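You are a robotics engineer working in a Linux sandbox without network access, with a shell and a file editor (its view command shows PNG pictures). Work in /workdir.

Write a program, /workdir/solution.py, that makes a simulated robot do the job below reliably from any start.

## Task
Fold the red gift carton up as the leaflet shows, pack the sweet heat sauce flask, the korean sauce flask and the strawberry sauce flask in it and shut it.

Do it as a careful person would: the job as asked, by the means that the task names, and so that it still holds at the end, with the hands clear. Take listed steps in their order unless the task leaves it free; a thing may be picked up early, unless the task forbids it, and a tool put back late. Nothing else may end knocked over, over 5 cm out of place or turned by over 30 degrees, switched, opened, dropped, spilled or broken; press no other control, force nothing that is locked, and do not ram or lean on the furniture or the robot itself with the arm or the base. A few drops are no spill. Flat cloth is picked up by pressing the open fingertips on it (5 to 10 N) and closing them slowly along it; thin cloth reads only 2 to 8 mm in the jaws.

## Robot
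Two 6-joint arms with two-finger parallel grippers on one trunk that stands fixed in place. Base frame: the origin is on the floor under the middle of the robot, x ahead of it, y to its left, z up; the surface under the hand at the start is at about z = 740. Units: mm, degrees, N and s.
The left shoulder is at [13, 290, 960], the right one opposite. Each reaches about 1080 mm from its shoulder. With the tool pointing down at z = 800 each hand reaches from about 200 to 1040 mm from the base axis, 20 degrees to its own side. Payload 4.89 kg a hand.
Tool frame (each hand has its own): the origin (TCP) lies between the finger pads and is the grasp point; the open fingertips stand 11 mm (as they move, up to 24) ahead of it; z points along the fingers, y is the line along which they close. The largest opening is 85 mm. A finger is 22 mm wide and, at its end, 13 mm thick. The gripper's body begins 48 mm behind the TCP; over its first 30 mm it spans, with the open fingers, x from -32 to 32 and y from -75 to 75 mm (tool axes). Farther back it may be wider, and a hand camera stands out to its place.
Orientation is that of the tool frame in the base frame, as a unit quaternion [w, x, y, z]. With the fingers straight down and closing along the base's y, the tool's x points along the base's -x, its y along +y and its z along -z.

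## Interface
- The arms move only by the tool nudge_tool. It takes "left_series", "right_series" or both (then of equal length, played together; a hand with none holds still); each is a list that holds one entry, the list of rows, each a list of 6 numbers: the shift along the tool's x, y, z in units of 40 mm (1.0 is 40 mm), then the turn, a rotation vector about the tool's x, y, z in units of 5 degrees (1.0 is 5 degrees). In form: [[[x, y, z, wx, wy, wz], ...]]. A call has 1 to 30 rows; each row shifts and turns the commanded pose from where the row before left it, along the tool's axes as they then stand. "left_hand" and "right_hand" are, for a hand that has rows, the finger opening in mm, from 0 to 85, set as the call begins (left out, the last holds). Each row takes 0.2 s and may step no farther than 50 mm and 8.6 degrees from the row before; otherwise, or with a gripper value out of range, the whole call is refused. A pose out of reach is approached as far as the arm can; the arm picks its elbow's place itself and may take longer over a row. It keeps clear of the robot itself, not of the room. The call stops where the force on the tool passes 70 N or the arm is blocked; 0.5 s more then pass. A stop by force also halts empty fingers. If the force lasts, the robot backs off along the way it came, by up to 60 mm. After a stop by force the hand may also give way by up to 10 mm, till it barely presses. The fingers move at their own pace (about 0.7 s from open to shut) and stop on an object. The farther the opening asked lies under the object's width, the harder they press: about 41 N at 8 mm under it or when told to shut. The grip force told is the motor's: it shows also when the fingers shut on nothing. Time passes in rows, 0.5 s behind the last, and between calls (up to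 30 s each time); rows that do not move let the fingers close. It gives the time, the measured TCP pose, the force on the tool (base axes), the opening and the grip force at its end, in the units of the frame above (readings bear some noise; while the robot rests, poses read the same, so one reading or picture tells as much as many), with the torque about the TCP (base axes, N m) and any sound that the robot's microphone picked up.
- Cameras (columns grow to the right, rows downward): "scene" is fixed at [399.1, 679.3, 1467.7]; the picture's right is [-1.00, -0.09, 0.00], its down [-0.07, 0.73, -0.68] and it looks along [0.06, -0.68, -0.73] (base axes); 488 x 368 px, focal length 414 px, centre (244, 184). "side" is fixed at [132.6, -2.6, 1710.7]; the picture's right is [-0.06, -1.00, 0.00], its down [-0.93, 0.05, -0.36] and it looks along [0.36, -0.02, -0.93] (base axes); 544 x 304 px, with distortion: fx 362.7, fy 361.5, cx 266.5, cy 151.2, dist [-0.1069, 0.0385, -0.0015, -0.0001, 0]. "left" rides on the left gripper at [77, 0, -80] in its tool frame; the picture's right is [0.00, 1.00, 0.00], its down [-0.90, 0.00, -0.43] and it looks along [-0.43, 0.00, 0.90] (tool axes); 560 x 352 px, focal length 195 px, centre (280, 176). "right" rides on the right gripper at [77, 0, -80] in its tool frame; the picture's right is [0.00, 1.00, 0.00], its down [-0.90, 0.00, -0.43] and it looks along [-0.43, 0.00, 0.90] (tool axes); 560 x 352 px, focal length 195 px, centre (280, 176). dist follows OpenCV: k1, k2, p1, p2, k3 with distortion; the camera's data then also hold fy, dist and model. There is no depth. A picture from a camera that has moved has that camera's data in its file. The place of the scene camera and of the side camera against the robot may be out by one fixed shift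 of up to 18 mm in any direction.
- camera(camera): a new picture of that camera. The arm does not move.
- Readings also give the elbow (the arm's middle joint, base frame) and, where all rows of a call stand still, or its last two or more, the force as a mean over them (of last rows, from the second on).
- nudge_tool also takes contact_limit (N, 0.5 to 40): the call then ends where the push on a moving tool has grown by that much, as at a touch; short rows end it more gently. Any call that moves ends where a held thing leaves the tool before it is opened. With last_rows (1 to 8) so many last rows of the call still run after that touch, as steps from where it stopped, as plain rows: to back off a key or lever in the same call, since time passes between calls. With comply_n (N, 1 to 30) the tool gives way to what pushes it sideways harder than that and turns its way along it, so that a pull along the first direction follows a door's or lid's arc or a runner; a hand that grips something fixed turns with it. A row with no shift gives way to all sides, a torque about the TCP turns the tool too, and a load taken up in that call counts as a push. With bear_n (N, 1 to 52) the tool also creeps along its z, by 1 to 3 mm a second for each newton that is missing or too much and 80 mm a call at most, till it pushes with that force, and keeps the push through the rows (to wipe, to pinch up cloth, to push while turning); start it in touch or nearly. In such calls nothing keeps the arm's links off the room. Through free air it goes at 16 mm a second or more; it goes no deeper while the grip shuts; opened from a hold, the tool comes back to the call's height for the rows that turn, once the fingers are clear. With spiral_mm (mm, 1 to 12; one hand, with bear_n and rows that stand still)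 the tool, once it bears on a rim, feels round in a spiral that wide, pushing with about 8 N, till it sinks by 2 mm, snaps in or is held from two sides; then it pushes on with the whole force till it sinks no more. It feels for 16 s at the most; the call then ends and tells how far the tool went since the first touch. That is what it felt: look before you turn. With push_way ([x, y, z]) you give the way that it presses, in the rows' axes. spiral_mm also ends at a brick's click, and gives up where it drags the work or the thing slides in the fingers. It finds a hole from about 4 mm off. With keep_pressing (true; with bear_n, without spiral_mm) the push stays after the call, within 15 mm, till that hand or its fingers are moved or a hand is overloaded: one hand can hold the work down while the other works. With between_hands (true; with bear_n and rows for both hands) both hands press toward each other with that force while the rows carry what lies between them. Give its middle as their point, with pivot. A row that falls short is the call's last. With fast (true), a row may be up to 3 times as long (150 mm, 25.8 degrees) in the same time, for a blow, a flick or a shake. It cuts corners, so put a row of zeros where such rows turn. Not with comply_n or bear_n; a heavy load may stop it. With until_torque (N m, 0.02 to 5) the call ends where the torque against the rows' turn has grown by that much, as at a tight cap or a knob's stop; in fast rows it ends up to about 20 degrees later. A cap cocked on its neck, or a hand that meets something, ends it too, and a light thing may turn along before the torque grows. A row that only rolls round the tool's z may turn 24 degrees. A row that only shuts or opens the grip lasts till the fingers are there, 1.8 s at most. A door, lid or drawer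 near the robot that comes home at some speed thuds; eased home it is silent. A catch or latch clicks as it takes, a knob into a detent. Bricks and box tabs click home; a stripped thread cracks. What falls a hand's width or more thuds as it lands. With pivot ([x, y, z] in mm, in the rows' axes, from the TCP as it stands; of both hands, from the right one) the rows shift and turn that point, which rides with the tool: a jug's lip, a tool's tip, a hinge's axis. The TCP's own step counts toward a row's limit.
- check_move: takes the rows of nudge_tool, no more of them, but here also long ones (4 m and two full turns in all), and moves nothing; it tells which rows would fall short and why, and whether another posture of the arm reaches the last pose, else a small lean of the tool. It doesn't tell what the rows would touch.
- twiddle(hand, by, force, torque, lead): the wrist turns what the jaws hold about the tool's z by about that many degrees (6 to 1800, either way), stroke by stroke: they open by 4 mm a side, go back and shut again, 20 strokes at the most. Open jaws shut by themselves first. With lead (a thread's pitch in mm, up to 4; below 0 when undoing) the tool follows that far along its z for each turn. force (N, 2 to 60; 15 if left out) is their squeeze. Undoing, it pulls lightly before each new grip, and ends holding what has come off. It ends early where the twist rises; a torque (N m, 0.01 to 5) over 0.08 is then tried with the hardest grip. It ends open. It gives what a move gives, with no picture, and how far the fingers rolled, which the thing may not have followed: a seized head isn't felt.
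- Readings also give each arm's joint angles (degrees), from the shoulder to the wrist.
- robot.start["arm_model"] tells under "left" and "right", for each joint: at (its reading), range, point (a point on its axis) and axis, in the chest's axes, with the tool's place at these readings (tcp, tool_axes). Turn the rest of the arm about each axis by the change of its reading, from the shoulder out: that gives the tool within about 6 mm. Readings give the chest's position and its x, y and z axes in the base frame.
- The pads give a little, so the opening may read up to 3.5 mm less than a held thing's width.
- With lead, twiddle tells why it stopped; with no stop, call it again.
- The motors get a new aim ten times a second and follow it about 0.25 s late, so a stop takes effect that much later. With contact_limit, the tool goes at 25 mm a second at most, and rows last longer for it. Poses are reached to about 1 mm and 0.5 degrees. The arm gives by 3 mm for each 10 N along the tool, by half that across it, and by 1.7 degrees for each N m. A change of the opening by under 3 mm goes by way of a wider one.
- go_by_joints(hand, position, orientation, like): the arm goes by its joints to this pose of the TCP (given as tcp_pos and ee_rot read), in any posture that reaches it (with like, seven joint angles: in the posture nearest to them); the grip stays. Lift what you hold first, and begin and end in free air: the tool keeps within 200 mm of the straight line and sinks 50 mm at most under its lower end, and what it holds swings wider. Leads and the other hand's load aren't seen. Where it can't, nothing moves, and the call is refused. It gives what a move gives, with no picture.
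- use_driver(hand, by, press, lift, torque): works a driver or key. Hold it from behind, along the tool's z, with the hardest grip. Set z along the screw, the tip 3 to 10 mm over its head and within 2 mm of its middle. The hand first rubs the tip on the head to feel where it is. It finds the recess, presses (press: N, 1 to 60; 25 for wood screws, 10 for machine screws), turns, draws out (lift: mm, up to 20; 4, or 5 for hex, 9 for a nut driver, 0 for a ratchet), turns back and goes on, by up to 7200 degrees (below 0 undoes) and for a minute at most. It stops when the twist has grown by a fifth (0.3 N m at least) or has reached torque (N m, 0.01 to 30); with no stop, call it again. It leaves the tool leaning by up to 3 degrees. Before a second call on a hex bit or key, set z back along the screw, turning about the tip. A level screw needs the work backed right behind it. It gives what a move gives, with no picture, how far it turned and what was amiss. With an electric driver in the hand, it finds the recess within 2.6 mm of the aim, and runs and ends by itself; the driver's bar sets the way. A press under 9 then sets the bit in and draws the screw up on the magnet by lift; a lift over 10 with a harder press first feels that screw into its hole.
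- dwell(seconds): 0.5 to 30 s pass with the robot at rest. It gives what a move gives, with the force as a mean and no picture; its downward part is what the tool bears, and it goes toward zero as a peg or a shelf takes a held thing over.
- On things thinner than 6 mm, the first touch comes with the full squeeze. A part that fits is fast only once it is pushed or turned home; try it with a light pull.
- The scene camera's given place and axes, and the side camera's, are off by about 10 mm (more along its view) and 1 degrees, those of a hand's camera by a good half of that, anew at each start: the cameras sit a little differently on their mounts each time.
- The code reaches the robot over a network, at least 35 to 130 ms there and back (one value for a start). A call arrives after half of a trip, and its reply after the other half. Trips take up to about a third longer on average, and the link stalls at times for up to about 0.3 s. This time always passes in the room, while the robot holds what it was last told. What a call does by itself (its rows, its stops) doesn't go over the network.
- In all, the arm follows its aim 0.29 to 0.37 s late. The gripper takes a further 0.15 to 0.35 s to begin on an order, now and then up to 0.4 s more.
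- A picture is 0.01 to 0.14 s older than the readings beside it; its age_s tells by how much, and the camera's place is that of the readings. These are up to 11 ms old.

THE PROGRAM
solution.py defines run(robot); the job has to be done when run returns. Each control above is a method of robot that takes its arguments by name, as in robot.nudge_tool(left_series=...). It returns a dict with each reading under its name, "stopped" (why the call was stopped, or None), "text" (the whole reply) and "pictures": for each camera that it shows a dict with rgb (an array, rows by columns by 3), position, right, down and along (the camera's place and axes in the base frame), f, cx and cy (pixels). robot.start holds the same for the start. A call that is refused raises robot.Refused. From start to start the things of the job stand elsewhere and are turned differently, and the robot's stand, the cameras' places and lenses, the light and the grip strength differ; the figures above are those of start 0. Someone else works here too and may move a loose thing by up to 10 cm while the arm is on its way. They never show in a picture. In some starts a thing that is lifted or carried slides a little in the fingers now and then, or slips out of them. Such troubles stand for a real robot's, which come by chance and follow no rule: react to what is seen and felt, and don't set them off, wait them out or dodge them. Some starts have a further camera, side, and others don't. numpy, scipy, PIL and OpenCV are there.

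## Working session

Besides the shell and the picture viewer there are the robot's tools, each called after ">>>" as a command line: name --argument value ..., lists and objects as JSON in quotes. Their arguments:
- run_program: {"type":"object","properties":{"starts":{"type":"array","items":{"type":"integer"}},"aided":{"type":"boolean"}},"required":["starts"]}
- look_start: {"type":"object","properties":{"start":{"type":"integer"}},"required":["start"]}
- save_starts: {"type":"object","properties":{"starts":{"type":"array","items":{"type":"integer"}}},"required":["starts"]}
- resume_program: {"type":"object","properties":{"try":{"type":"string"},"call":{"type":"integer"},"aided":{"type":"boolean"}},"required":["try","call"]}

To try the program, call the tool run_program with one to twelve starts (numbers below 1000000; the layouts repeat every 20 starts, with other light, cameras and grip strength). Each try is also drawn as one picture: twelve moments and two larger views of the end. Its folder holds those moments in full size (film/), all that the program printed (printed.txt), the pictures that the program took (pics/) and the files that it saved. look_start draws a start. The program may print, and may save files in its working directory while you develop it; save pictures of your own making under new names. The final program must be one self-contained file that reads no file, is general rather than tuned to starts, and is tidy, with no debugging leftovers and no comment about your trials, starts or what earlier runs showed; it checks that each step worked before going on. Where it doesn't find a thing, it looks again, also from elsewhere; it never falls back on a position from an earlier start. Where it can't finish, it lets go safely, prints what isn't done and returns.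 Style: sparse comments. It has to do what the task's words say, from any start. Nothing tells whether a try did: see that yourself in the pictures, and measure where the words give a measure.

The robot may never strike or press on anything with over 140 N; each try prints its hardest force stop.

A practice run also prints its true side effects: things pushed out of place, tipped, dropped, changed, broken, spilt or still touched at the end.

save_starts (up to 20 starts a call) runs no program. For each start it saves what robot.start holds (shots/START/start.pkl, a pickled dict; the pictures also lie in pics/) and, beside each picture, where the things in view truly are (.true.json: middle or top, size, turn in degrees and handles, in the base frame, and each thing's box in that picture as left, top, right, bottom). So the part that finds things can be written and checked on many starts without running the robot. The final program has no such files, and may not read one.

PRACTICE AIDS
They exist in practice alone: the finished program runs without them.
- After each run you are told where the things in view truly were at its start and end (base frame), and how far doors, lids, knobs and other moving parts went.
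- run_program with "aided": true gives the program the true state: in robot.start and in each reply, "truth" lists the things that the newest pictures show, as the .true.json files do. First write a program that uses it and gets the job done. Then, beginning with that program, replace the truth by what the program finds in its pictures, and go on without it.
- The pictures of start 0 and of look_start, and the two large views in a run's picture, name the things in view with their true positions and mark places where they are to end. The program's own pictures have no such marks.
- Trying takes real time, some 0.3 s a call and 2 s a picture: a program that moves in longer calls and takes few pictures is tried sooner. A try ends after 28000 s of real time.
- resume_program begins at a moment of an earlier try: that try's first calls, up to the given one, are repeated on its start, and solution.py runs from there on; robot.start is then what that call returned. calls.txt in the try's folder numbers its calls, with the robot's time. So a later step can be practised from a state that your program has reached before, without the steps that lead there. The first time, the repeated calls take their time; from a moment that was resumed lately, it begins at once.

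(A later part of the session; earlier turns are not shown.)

```bash
cd /workdir && for s in 38 33; do echo == $s; grep -A200 "ANG right outer" runs/042_start$s/log.txt | grep -v "^\[" | cut -c1-170 ; done
```

```text
== 38
ANG right outer #258 359.1 [544.0, 247.0, 741.0] -85.0 0 bw=72 fw=77 lbe=75 lfe=75 liw=26 low=36 rbe=75 rfe=76 riw=26
narrow r [63.1  0.1 60.9] F [ 0.6 -0.3  1.8] g 48.2 | 0 0 -85  rbe=90 rfe=90 riw=93
down r [62.6  0.4 36.9] F [-1.3  0.2  1.8] g 48.2 | 0 0 -85  riw=125 row=89 rwt=10
   STOP stopped in row 2 (right hand): the held thing left the tool; the commanded pose is now the measured one
   STOP stopped in row 2 (right hand): the held thing left the tool; the commanded pose is now the measured one
gap 16 r [77.7 -0.5 33.2] F [-4.3  0.1 -0.2] g 16.7 | 0 0 -85  riw=123 row=90 rwt=47
lean r [78.9 21.2 25. ] F [-5.2 -1.7  2.1] g 16.7 | 0 0 -85  rwt=51
pressed 17 12 r [79.1 22.1 15.9] F [-3.1  0.1 12.1] g 17.8 | 0 0 -85  riw=120 rwt=55
ear l [-80.8 -30.8  49.8] F [ 0.4  0.7 -0.2] g 3.0 | 0 0 -85  lfe=88
seated l [-81.9 -24.7  48.7] F [0.9 0.2 0.5] g 3.0 | 0 4 -87  fw=78 lfe=86 riw=116 rwt=59
left l [-81.4 -24.2  91.7] F [-0.5  0.   0.6] g 25.9 | 0 4 -87  lfe=75
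ear l [-79.8  30.5  49.8] F [ 2.5 -0.6  0. ] g 3.2 | 0 3 -87  lbe=89 rwt=61
seated l [-81.4  24.   47.9] F [-1.3 -2.1  2.7] g 3.2 | 0 0 -84  
pressed 17 20 r [79.5 22.8 14.9] F [-0.3 -2.2 18.6] g 17.1 | 0 0 -84  riw=113
pressed 10 46 r [79.8 23.  14.5] F [ 7.4 -6.4 45.2] g 9.4 | 0 0 -84  riw=116 rwt=64
pressed 4 20 r [79.7 23.1 14.5] F [ 1.8 -1.8 20.6] g 9.4 | 0 0 -84  
pressed 13 48 r [78.3 22.7 13.6] F [ 3.4 -4.1 38.7] g 12.8 | 0 0 -84  riw=110 rwt=67
again r [80.3 22.  14.3] F [-1.9  6.6 20.6] g 16.9 | 0 0 -85  riw=111 rwt=65
pressed 17 28 r [80.1 21.5 13.9] F [-1.9  4.8 27.1] g 16.9 | 0 0 -85  riw=109 rwt=67
   STOP stopped in row 5 (right hand): the held thing left the tool; the commanded pose is now the measured one
pressed 10 46 r [79.5 22.7 13.9] F [ 5.7 -5.1 32.9] g 11.2 | 0 0 -85  rwt=70
pressed 4 28 r [80.  22.6 13.8] F [ 5.  -3.7 29.2] g 9.8 | 0 0 -84  
pressed 13 48 r [78.5 22.5 12.6] F [ 6.1 -5.3 42.1] g 12.7 | 0 0 -84  riw=105 rwt=74
again r [79.9 22.7 13.6] F [-2.3  6.1 19.3] g 16.8 | 0 0 -84  
left l [-81.3  24.7  93. ] F [0.  0.4 0.8] g 26.0 | 0 0 -84  lbe=75
ear l [-80.5 -31.1  49.2] F [4.1 1.1 0.1] g 3.2 | 0 0 -84  fw=81 lfe=88 riw=102 rwt=78
seated l [-81.  -20.4  44.5] F [0.1 0.9 1.9] g 3.2 | 1 2 -86  fw=90
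   TXT heard: click
pressed 17 20 r [78.8 21.5 12.6] F [ 2.1 -2.3 16.7] g 16.8 | 1 2 -86  riw=99 rwt=80
pressed 0 35 r [80.6 22.  12.4] F [ 8.4 -5.8 34.4] g 9.7 | 0 2 -86  
left l [-80.9 -20.5  90. ] F [ 0.7  0.8 -0.7] g 25.9 | 0 1 -85  bw=69 lfe=84
narrow l [-63.   -0.1  60.3] F [-0.4  0.4  0.9] g 49.2 | 0 3 -85  liw=94
down l [-61.4   0.1  35.9] F [-0.3 -0.5  1.2] g 49.2 | 0 3 -85  liw=125 lwt=9
gap 16 l [-77.6   0.2  32.4] F [ 7.4  0.2 -2.1] g 17.3 | -1 3 -85  liw=128 lwt=39
lean l [-79.2  20.6  24.3] F [ 4.4 -2.4  0.4] g 16.9 | -1 3 -85  liw=125 lwt=48 rwt=82
pressed 17 20 l [-80.3  20.9  14. ] F [ 1.7 -3.4 20.1] g 17.6 | -1 3 -85  liw=104 lwt=71 riw=95 rwt=85
pressed 10 46 l [-80.1  21.4  13.9] F [ 3.8 -3.3 45.5] g 13.6 | -1 3 -86  liw=106
pressed 4 20 l [-81.7  21.   14.4] F [-0.9 -1.2 20. ] g 10.3 | -1 3 -86  liw=110
   TXT heard: click
pressed 13 48 l [-80.8  20.7  11.4] F [ 0.6 -0.8 38.1] g 12.9 | -1 3 -86  liw=92 lwt=88
open l [-80.5  20.6  14.1] F [-1.9  3.8  9.5] g 36.2 | -1 3 -86  bw=67 riw=93 rwt=87
clear l [-76.2 -14.8  99. ] F [ 1.1  0.1 -0.2] g 36.2 | -1 3 -85  lwt=86
open r [80.1 21.4 16.8] F [-0.2 -0.2 -0.2] g 36.2 | 0 2 -89  
clear r [ 74.9 -11.4 100.3] F [-0.4 -0.7  0. ] g 36.2 | 0 2 -89  
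ANG slid #383 497.8 [528.0, 235.0, 741.0] -89.0 0 lbe=89 lfe=89 liw=94 low=90 lwt=86 rbe=89 rfe=89 riw=93 row=90 rwt=86
gripped r [461.2 -52.4  12. ] F [-0.2 -0.   0. ] g 50.0 507.1
carried r [-0.2  2.8 98.8] F [-0.2  0.  -0.7] g 50.0 514.4
down r [-1.   3.6 32.9] F [-0.6  0.1 -0.4] g 50.0 517.7
packed r [ -0.1   3.7 110.2] F [ 0.2  0.1 -0.4] g 57.1 | 0 0 -89  
gripped r [420.3  19.   11.6] F [ 0.  -0.2  0.1] g 49.8 527.9
carried r [ -0.8   2.3 100.4] F [-0.1  0.1 -0.9] g 49.8 534.8
down r [ 1.3  4.  31.8] F [-0.3  0.1 -1.3] g 49.8 537.9
packed r [ -0.6   3.7 107.6] F [ 0.1  1.1 -0.4] g 57.1 | 0 0 -89  
gripped r [379.1  90.2  12.4] F [ 0.  -0.1  0.4] g 50.1 548.2
carried r [ 0.6  5.7 99.1] F [-0.5  0.1 -0.8] g 50.1 554.6
down r [-0.9  3.  45.3] F [-1.   0.3 -0.3] g 50.1 557.7
packed r [ -0.3   4.4 109.7] F [-0.8  1.1  0.6] g 57.2 | 0 0 -89  
   sweet heat sauce flask [ 0.1  4.  11. ] -90.0 0
   korean sauce flask [ 1.1  4.  28. ] -89.0 0
   strawberry sauce flask [-0.9  3.  45. ] -89.0 0
forked l [-41.5 161.9 143.2] F [-0.5  1.   0.2] g 70.1 | 0 0 -89  rbe=91 tf=0
raised l [-42.2  52.3 195. ] F [-0.2 -0.2 -0.1] g 70.1 | 0 0 -89  
lid taken l [  0.1  60.  164.5] F [-0.1 -0.1 -0. ] g 0.0 | 0 0 -89  
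wall up l [  0.3  54.9 165.8] F [-0.2 -0.2  0.2] g 0.0 | 0 0 -89  
lid up l [ -0.3  54.5 165.3] F [ 0.   0.  -0.4] g 0.0 | 0 0 -89  
wing flat r [ 23.3  32.2 126.8] F [0.9 0.8 0. ] g 0.1 | 0 0 -89  
wing free r [157.9  23.1 129.5] F [-0.1  0.  -0.4] g 0.1 | 0 0 -89  
let go l [-251.7   54.5  184.6] F [ 0.2  0.8 -0.5] g 40.0 | 0 0 -89  
lid taken r [  0.2  55.2 164.9] F [ 0.1 -0.1  0.1] g 0.0 | 0 0 -89  
wing flat l [-22.8  32.7 128. ] F [-0.4 -1.   0.1] g 0.1 | 0 0 -89  
wing free l [-160.5   24.   127.5] F [0.2 0.4 0.2] g 0.1 | 0 0 -89  
ANG wings #464 629.4 [528.0, 235.0, 741.0] -89.0 0 bw=66 lbe=89 liw=94 low=90 lwt=86 l=-46 rbe=90 rwt=86
flap r [  1.   77.7 160.6] F [0.4 0.3 1. ] g 0.0 | 0 0 -89  
flap free r [  0.4 -41.3 208.6] F [ 0.1 -0.6 -0.1] g 30.1 | 0 0 -89  
ANG flap #474 644.8 [528.0, 235.0, 741.0] -89.0 0 bw=66 fw=89 lbe=89 liw=94 low=90 lwt=86 rbe=90 riw=93 row=90 rwt=86
wings in l [-21.8  24.  129. ] F [-0.2  0.2 -0.3] g 0.1 | 0 0 -89  
flap in r [ 22.4 -38.3 103.5] F [0.  0.7 0. ] g 0.0 | 0 0 -89  
flap in r [ 21.7 -47.4  87.4] F [0.2 0.1 0. ] g 0.0 | 0 0 -89  
off r [  62.5 -117.1  127.6] F [0.1 0.4 0.8] g 0.0 | 0 0 -89  
shut l [-22.2 -24.7  58.2] F [-0.2 -0.1  0.2] g 0.1 | 0 0 -89  
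lifted l [-22.4 -25.   81.9] F [-0.4 -0.3  1.4] g 0.1 | 0 0 -89  
ANG shut #502 670.5 [528.0, 235.0, 741.0] -89.0 0 lbe=89 liw=94 low=90 lwt=86 rbe=90 riw=93 row=90 rwt=86
   sweet heat sauce flask [ 0.1  4.  11. ] -90.0 0
   korean sauce flask [ 1.1  4.  28. ] -89.0 0
   strawberry sauce flask [-0.9  3.  45. ] -89.0 0
== 33
ANG right outer #290 398.0 [519.0, 363.0, 741.0] -80.0 0 bw=73 fw=78 lbe=77 lfe=77 low=36 rbe=77 rfe=77 riw=27 row=38
narrow r [62.8 -0.4 61. ] F [ 0.6 -1.3  1.5] g 48.6 | 0 0 -81  rbe=90 rfe=90 riw=92 row=90
down r [61.4  1.1 35.2] F [-0.6 -0.8  1. ] g 48.6 | 0 0 -81  riw=124 rwt=11
   STOP stopped in row 2 (right hand): the held thing left the tool; the commanded pose is now the measured one
gap 16 r [75.8 -0.6 32.6] F [-13.2   0.5  -0.3] g 17.3 | 0 0 -81  riw=126 rwt=42
   STOP stopped in row 1 (right hand): the held thing left the tool; the commanded pose is now the measured one
lean r [77.8 20.9 25.2] F [-4.3 -2.7  2. ] g 16.5 | 0 0 -81  riw=123 rwt=50
pressed 17 12 r [78.5 21.8 15.8] F [-2.2 -0.1 11.6] g 17.5 | 0 0 -81  riw=120 rwt=54
ear l [-81.6 -30.5  50. ] F [ 0.7 -0.   0.8] g 3.3 | 0 0 -81  lfe=87
seated l [-81.5 -18.8  44.8] F [-2.4 -1.   1.6] g 2.9 | 0 2 -81  fw=90 riw=117 rwt=57
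left l [-80.6 -18.4  90.1] F [ 0.9 -0.4 -0.5] g 26.1 | 0 2 -81  lfe=84 riw=115 rwt=59
ear l [-79.5  31.1  49.5] F [ 3.3 -1.2  2.4] g 3.2 | 0 2 -81  lbe=89 riw=111 rwt=62
seated l [-82.4  25.7  49.2] F [-0.5  0.1  1.1] g 3.0 | -1 0 -79  
pressed 17 20 r [77.5 22.2 14. ] F [ 0.4 -3.2 18.1] g 17.5 | -1 0 -79  riw=107 rwt=68
pressed 10 46 r [78.7 22.4 13.8] F [ 3.4 -5.4 38.7] g 10.2 | -1 0 -79 t1 riw=111
pressed 4 20 r [78.7 22.5 13.8] F [-0.7 -2.2 20.7] g 10.2 | -1 0 -79  lbe=87
pressed 13 48 r [76.9 22.  12.5] F [ 2.5 -4.3 38.8] g 12.8 | -1 0 -79  riw=104 rwt=75
again r [78.3 22.6 13.8] F [-3.3  7.5 23.1] g 17.3 | 0 0 -79  rwt=70
pressed 17 28 r [78.4 22.  13.6] F [-1.4  5.3 27.5] g 16.7 | 0 0 -79  
pressed 10 46 r [78.2 21.6 13.3] F [ 3.2  2.4 45.3] g 12.5 | 0 -1 -79  riw=108
pressed 4 28 r [79.4 21.4 13.3] F [ 1.4  3.9 28.8] g 10.2 | 0 -1 -79  riw=109
pressed 13 48 r [77.7 21.1 12.5] F [ 2.2  0.1 41.8] g 12.7 | 0 -1 -79  riw=102 rwt=77
again r [79.  20.5 13.5] F [-3.3  9.7 25.7] g 16.9 | 0 -1 -79  riw=109 rwt=70
left l [-83.1  24.4  94.6] F [ 0.4 -0.2  0.3] g 25.9 | 0 -2 -79  bw=70 lbe=77
ear l [-80.2 -30.7  48.6] F [ 1.7  0.7 -0. ] g 3.2 | 0 -3 -79  lfe=88
seated l [-82.6 -23.   48. ] F [-0.4  0.1 -0.2] g 3.2 | 0 0 -82  lfe=86 riw=106
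pressed 17 20 r [77.8 19.1 13.2] F [ 1.4 -1.7 17.5] g 16.9 | 0 0 -82  riw=103 rwt=72
pressed 10 46 r [78.4 19.2 12.9] F [ 8.5 -6.2 45.6] g 13.2 | 0 0 -82  riw=107 rwt=70
pressed 4 20 r [79.6 19.6 12.8] F [ 3.7 -1.7 21.3] g 9.3 | 0 1 -81  riw=109
   TXT heard: click
pressed 13 48 r [77.2 19.8 11.6] F [ 4.3 -3.3 37.9] g 14.1 | 0 1 -81  riw=100 rwt=80
pressed 0 35 r [79.5 20.1 11.4] F [ 6.3 -2.6 35.4] g 9.4 | 0 1 -81  
left l [-83.3 -22.8  93.1] F [ 0.2 -0.3  0. ] g 26.1 | -1 0 -80 t1 
narrow l [-63.2   0.6  60.8] F [-0.2 -0.3  1.7] g 48.1 | -2 0 -80  liw=94 lwt=12
down l [-63.2   1.   35.2] F [-3.2  0.5  2.6] g 48.4 | -2 0 -80  liw=124
gap 16 l [-78.8  -0.6  34.3] F [1.  1.3 1.6] g 17.0 | -3 0 -80  liw=127 lwt=40
   STOP stopped in row 4 (left hand): the held thing left the tool; the commanded pose is now the measured one
lean l [-79.6  20.3  24.2] F [-2.1 -3.1  1.8] g 16.6 | -3 1 -81  liw=123 lwt=48 riw=97 rwt=83
pressed 17 20 l [-79.   21.4  15.6] F [-1.1 -2.6 19.5] g 17.6 | -3 1 -81  liw=119 lwt=53
   TXT heard: click
pressed 10 46 l [-82.8  21.5  12.4] F [-10.5  -1.1  43.1] g 9.8 | -2 1 -81  liw=96 lwt=85
open l [-81.4  20.5  14.6] F [-1.7  1.8  3.3] g 35.5 | -2 1 -81  lwt=83
clear l [-74.4 -13.4  98.4] F [-0.8 -0.4 -0.1] g 35.5 | -2 1 -81  
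open r [77.8 18.4 19.5] F [0.3 0.3 0.4] g 36.3 | -3 0 -89  
clear r [ 77.5 -10.4  99. ] F [0.4 0.1 0.6] g 36.3 | -3 0 -89  
ANG slid #417 539.4 [524.0, 238.0, 741.0] -89.0 0 bw=67 fw=90 lwt=82 l=-47 rbe=89 rfe=90 riw=96 row=90 rwt=83
gripped r [244.7  23.5  12. ] F [ 0.1  0.  -0.1] g 50.0 547.5
carried r [ 1.3  2.9 99.1] F [-0.4 -0.2 -0.9] g 50.0 552.0
down r [ 0.   3.5 32.4] F [-0.7  0.2  0.1] g 50.0 555.2
packed r [  0.6   2.4 110.9] F [ 0.4 -0.1  0.8] g 56.6 | 0 0 -89  
gripped r [223.1 -54.9  12. ] F [-0.1  0.   0.1] g 50.0 565.1
carried r [ 1.4  3.3 99.8] F [-0.   0.4 -0.8] g 50.0 568.4
down r [-0.3  3.4 30.7] F [-0.6  0.2 -1.4] g 50.0 571.4
packed r [ -1.7   4.3 110. ] F [-0.1  0.6 -0.8] g 56.6 | 0 0 -89  
gripped r [ 199.7 -135.3   11.9] F [ 0.2 -0.2  1.7] g 50.0 580.9
carried r [ 1.2  3.2 98.4] F [-0.1 -0.  -1.1] g 50.0 585.4
down r [-0.5  3.4 45.2] F [0.3 0.1 0. ] g 50.0 588.2
packed r [ -0.2   3.1 109.3] F [ 0.5 -0.   0.1] g 56.8 | 0 0 -89  
   sweet heat sauce flask [ 1.1  4.  11. ] 92.0 0
   korean sauce flask [-0.9  3.  28. ] 91.0 0
   strawberry sauce flask [-0.9  3.  45. ] 91.0 0
forked l [-42.3 164.9 141.9] F [0.1 0.4 0.4] g 70.7 | 0 0 -89  
raised l [-42.5  51.6 193.7] F [ 0.1 -0.   0.2] g 70.7 | 0 0 -89  
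lid taken l [ -0.2  59.6 165.1] F [ 0.1 -0.   0.2] g 0.0 | 0 0 -89  
wall up l [  0.2  55.3 164.2] F [-0.4  0.1 -0.2] g 0.0 | 0 0 -89  
lid up l [ -0.3  53.9 166.6] F [-0.5  0.5  0.2] g 0.0 | 0 0 -89  
wing flat r [ 23.6  33.1 127.7] F [0.  0.2 0.9] g 0.1 | 0 0 -89  
wing free r [159.3  23.4 127.8] F [-0.2 -1.   1.1] g 0.1 | 0 0 -89  
let go l [-249.4   54.7  185. ] F [-1.8 -0.1 -0.1] g 40.2 | 0 0 -89  
lid taken r [ -0.4  56.6 164.3] F [-0.2 -0.3 -0.2] g 0.0 | 0 0 -89  
wing flat l [-24.4  31.7 127.5] F [-1.2  0.8  0.5] g 0.2 | 0 0 -89  
wing free l [-158.8   25.7  127.3] F [-0.3  0.3  0.5] g 0.2 | 0 0 -89  
ANG wings #495 661.3 [524.0, 238.0, 741.0] -89.0 0 bw=67 lbe=89 liw=97 low=90 lwt=82 l=-47 rbe=90 riw=96 rwt=83 tf=2
flap r [  0.4  77.  164.8] F [-0.6  0.4  0.1] g 0.4 | 0 0 -89  
flap free r [ -0.2 -40.1 208.5] F [-0.4 -0.2 -1.2] g 30.0 | 0 0 -89  
ANG flap #505 676.3 [524.0, 238.0, 741.0] -89.0 0 bw=67 fw=90 lbe=89 liw=97 low=90 lwt=82 rbe=90 riw=96 row=90 rwt=83
wings in l [-22.6  23.2 128.6] F [-0.9 -0.2 -0.3] g 0.2 | 0 0 -89  
flap in r [ 22.2 -38.4 103.6] F [-0.2  0.2 -0.4] g 0.0 | 0 0 -89  
flap in r [ 21.8 -49.1  88. ] F [ 0.4 -0.1  0.1] g 0.0 | 0 0 -89  
off r [  60.9 -118.   129.1] F [-0.1 -0.4 -0.3] g 0.0 | 0 0 -89  
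shut l [-22.4 -24.4  57.2] F [-0.2  0.3 -0. ] g 0.2 | 0 0 -89  
lifted l [-22.1 -24.7  81.4] F [-0.4 -0.3 -0.6] g 0.2 | 0 0 -89  
ANG shut #533 701.9 [524.0, 238.0, 741.0] -89.0 0 lbe=89 liw=97 low=90 lwt=82 rbe=90 riw=96 row=90 rwt=83
   sweet heat sauce flask [ 1.1  4.  11. ] 92.0 0
   korean sauce flask [-0.9  4.  28. ] 91.0 0
   strawberry sauce flask [-0.9  3.  45. ] 91.0 0
```

```bash
cd /workdir && grep -A30 "ANG drag #101" runs/042_start21/log.txt | cut -c1-200; sed -n 100,135p runs/042_start21/calls.txt | cut -c1-220; grep -B2 -A22 "ANG front" runs/042_start38/log.txt | cut -c1-170
```

```text
ANG drag #101 126.7 [512.0, 257.0, 742.0] -85.0 0 lbe=-38 rbe=-39
   STOP stopped in row 5 (left hand): the force on the tool passed its limit at 70 N (the readings are from after the stop); the commanded pose is now the measured one
edge r [ -30.6 -121.2    0.2] F [ 0.7 -4.6  3.3] g 0.0 145.7
rise 20 r [-30.3 -84.9  19. ] F [-0.6  0.9  0.1] g 0.0 | 0 26 -85  bw=79 lbe=-35
edge r [-30.8 -63.6   2.8] F [ 0.  -3.6  6.5] g 0.0 162.4
rise 20 r [-30.5 -38.7  18. ] F [ 0.3 -7.3 -5.2] g 0.0 | 5 55 -95  
rise 44 r [-30.1 -17.2  41. ] F [ 1.9 -2.9 -1.1] g 0.0 | 6 54 -95  
rise 59 r [-30.7   6.1  43.8] F [ 3.2 -1.6  0.6] g 0.0 | 6 54 -95  
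126 r [-30.5 -29.9  50.5] F [-0.1 -0.4  0. ] g 0.0 | 6 54 -95  rbe=-25
pressed r [-33.7  11.5   2.6] F [ 5.1 -5.7 25.8] g 0.0 | 5 54 -95  
free r [-28.1 -91.3  53. ] F [-0.8 -0.   0. ] g 0.0 | 5 53 -95  rwt=1
ANG front #148 198.6 [566.0, 256.0, 742.0] -95.0 0 bw=79 lbe=-33
FAILED moved
100 126.8 s camera
101 126.9 s camera
102 131.4 s nudge_tool
103 132.3 s go_by_joints
104 132.4 s camera
105 135.1 s nudge_tool
106 136.0 s go_by_joints
107 136.1 s camera
108 137.0 s nudge_tool
109 139.9 s nudge_tool
110 140.8 s nudge_tool
111 142.4 s nudge_tool
112 144.0 s nudge_tool
113 145.7 s nudge_tool
114 149.6 s nudge_tool
115 149.6 s camera
116 151.0 s nudge_tool
117 151.9 s nudge_tool
118 153.7 s nudge_tool
119 155.4 s nudge_tool
120 157.1 s nudge_tool
121 159.0 s nudge_tool
122 160.7 s nudge_tool
123 162.4 s nudge_tool
124 166.3 s nudge_tool
125 166.4 s camera
126 168.7 s nudge_tool
127 168.9 s camera
128 170.6 s nudge_tool
129 170.6 s camera
130 172.3 s nudge_tool
131 173.9 s nudge_tool
132 175.2 s nudge_tool
133 176.1 s go_by_joints
134 176.2 s camera
135 177.5 s nudge_tool
pressed r [-34.7  22.3  19.1] F [ 0.6  5.2 34.1] g 0.1 | -1 4 -85  fw=166 lfe=-79 rfe=-79
free r [-27.8 -90.3  53.5] F [ 0.9  0.5 -0.8] g 0.1 | -1 4 -85  fw=92 lfe=-40 rfe=-40
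ANG front #136 174.5 [538.0, 247.0, 742.0] -85.0 0 bw=80 fw=92 lbe=-36 lfe=-40 lwt=2 l=-40 rfe=-40
fork l [-108.2   56.2   36.6] F [-0.5  0.4 -0.1] g 5.1 | 0 0 -85  bw=85 lbe=-4
154 l [-44.6  35.2  46. ] F [-7.6 -3.3  1.6] g 10.1 | 0 0 -85 t2 bw=89 lbe=147 l=-60 row=2
free l [-81.4  32.7  89.9] F [-1.4  0.6  0. ] g 10.1 | 0 1 -85  bw=79 lbe=75 l=-46 row=0
fork l [-106.6  -63.    42.9] F [-1.4  0.3  0.3] g 3.3 | 0 1 -85 t1 fw=82 lfe=-16
154 l [-51.9 -31.9  51. ] F [-26.2   2.3  13.4] g 6.0 | 1 3 -86 t2 bw=82 fw=85 lfe=144 row=2
free l [-78.  -34.1  87.9] F [-0.9  1.4  1.1] g 10.1 | 2 2 -85  fw=80 lfe=75 row=0
ANG left ears #170 226.2 [541.0, 245.0, 742.0] -85.0 0 fw=80 lbe=75 lfe=75 rbe=-36 rfe=-40 rwt=2
   STOP stopped in row 3 (right hand): the held thing left the tool; the commanded pose is now the measured one
fork r [107.8  56.3  38.2] F [ 0.3  0.2 -0.4] g 4.4 | 0 0 -85  bw=84 rbe=-3
154 r [45.3 35.1 45.6] F [ 6.3 -4.   0. ] g 12.0 | 0 0 -85 t3 bw=87 low=3 l=-66 rbe=145
free r [83.4 31.4 90.3] F [-0.2  0.8 -0.2] g 9.4 | 0 1 -85  bw=74 low=0 l=-46 rbe=75
fork r [106.5 -65.3  43.2] F [ 0.5 -0.2  0.2] g 4.9 | 0 1 -85  fw=83 rfe=-20
154 r [ 42.1 -36.8  45. ] F [-0.8  0.1  0.6] g 5.9 | 0 1 -85  fw=80 rfe=148
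free r [ 82.9 -31.1  91. ] F [-0.2 -0.7  0.1] g 9.9 | 0 1 -85  fw=78 rfe=76
ANG right ears #203 277.4 [542.0, 246.0, 742.0] -85.0 0 fw=78 lbe=75 lfe=75 lwt=2 rbe=75 rfe=76
   STOP stopped in row 3 (left hand): the held thing left the tool; the commanded pose is now the measured one
edge l [-241.7    0.7    0.3] F [-8.6 -1.2  0.4] g 28.5 294.9
rise 20 l [-236.2    0.7   27.2] F [-10.7   0.4   3.4] g 28.5 | 0 1 -85  liw=12 lwt=11
rise 44 l [-219.9    0.9   50.9] F [-7.4 -0.4  5.3] g 28.5 | 0 1 -85  liw=35
rise 59 l [-204.3    1.2   61.2] F [-5.  -1.6  8.6] g 28.5 | 0 1 -85  liw=58 lwt=6
[44. 30. 22.] l [-164.1    1.2   94.1] F [ 0.4 -0.4  1. ] g 0.0 | 0 1 -85  liw=29 low=44 lwt=2
ANG left outer #231 318.7 [543.0, 247.0, 741.0] -85.0 0 bw=72 fw=77 lbe=75 lfe=75 liw=26 low=37 rbe=75 rfe=76
```

```bash
cd /workdir; ls -la runs/042_start38 runs/041_start38 | head -40
```

```text
runs/041_start38:
total 28676
drwxr-xr-x  2 agent agent     4096 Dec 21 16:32 .
drwxr-xr-x 86 agent agent     4096 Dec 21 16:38 ..
-rw-r--r--  1 agent agent     6900 Jan  1  1970 calls.txt
-rw-r--r--  1 agent agent  1469562 Jan  1  1970 film.png
-rw-r--r--  1 agent agent     7050 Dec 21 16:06 log.txt
-rw-r--r--  1 agent agent        0 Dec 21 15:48 printed.txt
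-rw-r--r--  1 agent agent 27830863 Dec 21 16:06 snaps.pkl
-rw-r--r--  1 agent agent    33667 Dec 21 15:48 solution.py

runs/042_start38:
total 17524
drwxr-xr-x  4 agent agent     4096 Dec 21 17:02 .
drwxr-xr-x 86 agent agent     4096 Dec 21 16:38 ..
-rw-r--r--  1 agent agent    10681 Jan  1  1970 calls.txt
drwxr-xr-x  2 agent agent     4096 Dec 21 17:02 film
-rw-r--r--  1 agent agent  1577096 Jan  1  1970 film.png
-rw-r--r--  1 agent agent    11327 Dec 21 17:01 log.txt
drwxr-xr-x  2 agent agent    20480 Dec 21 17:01 pics
-rw-r--r--  1 agent agent        0 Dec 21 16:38 printed.txt
-rw-r--r--  1 agent agent 16262175 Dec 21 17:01 snaps.pkl
-rw-r--r--  1 agent agent    34337 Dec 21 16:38 solution.py
```

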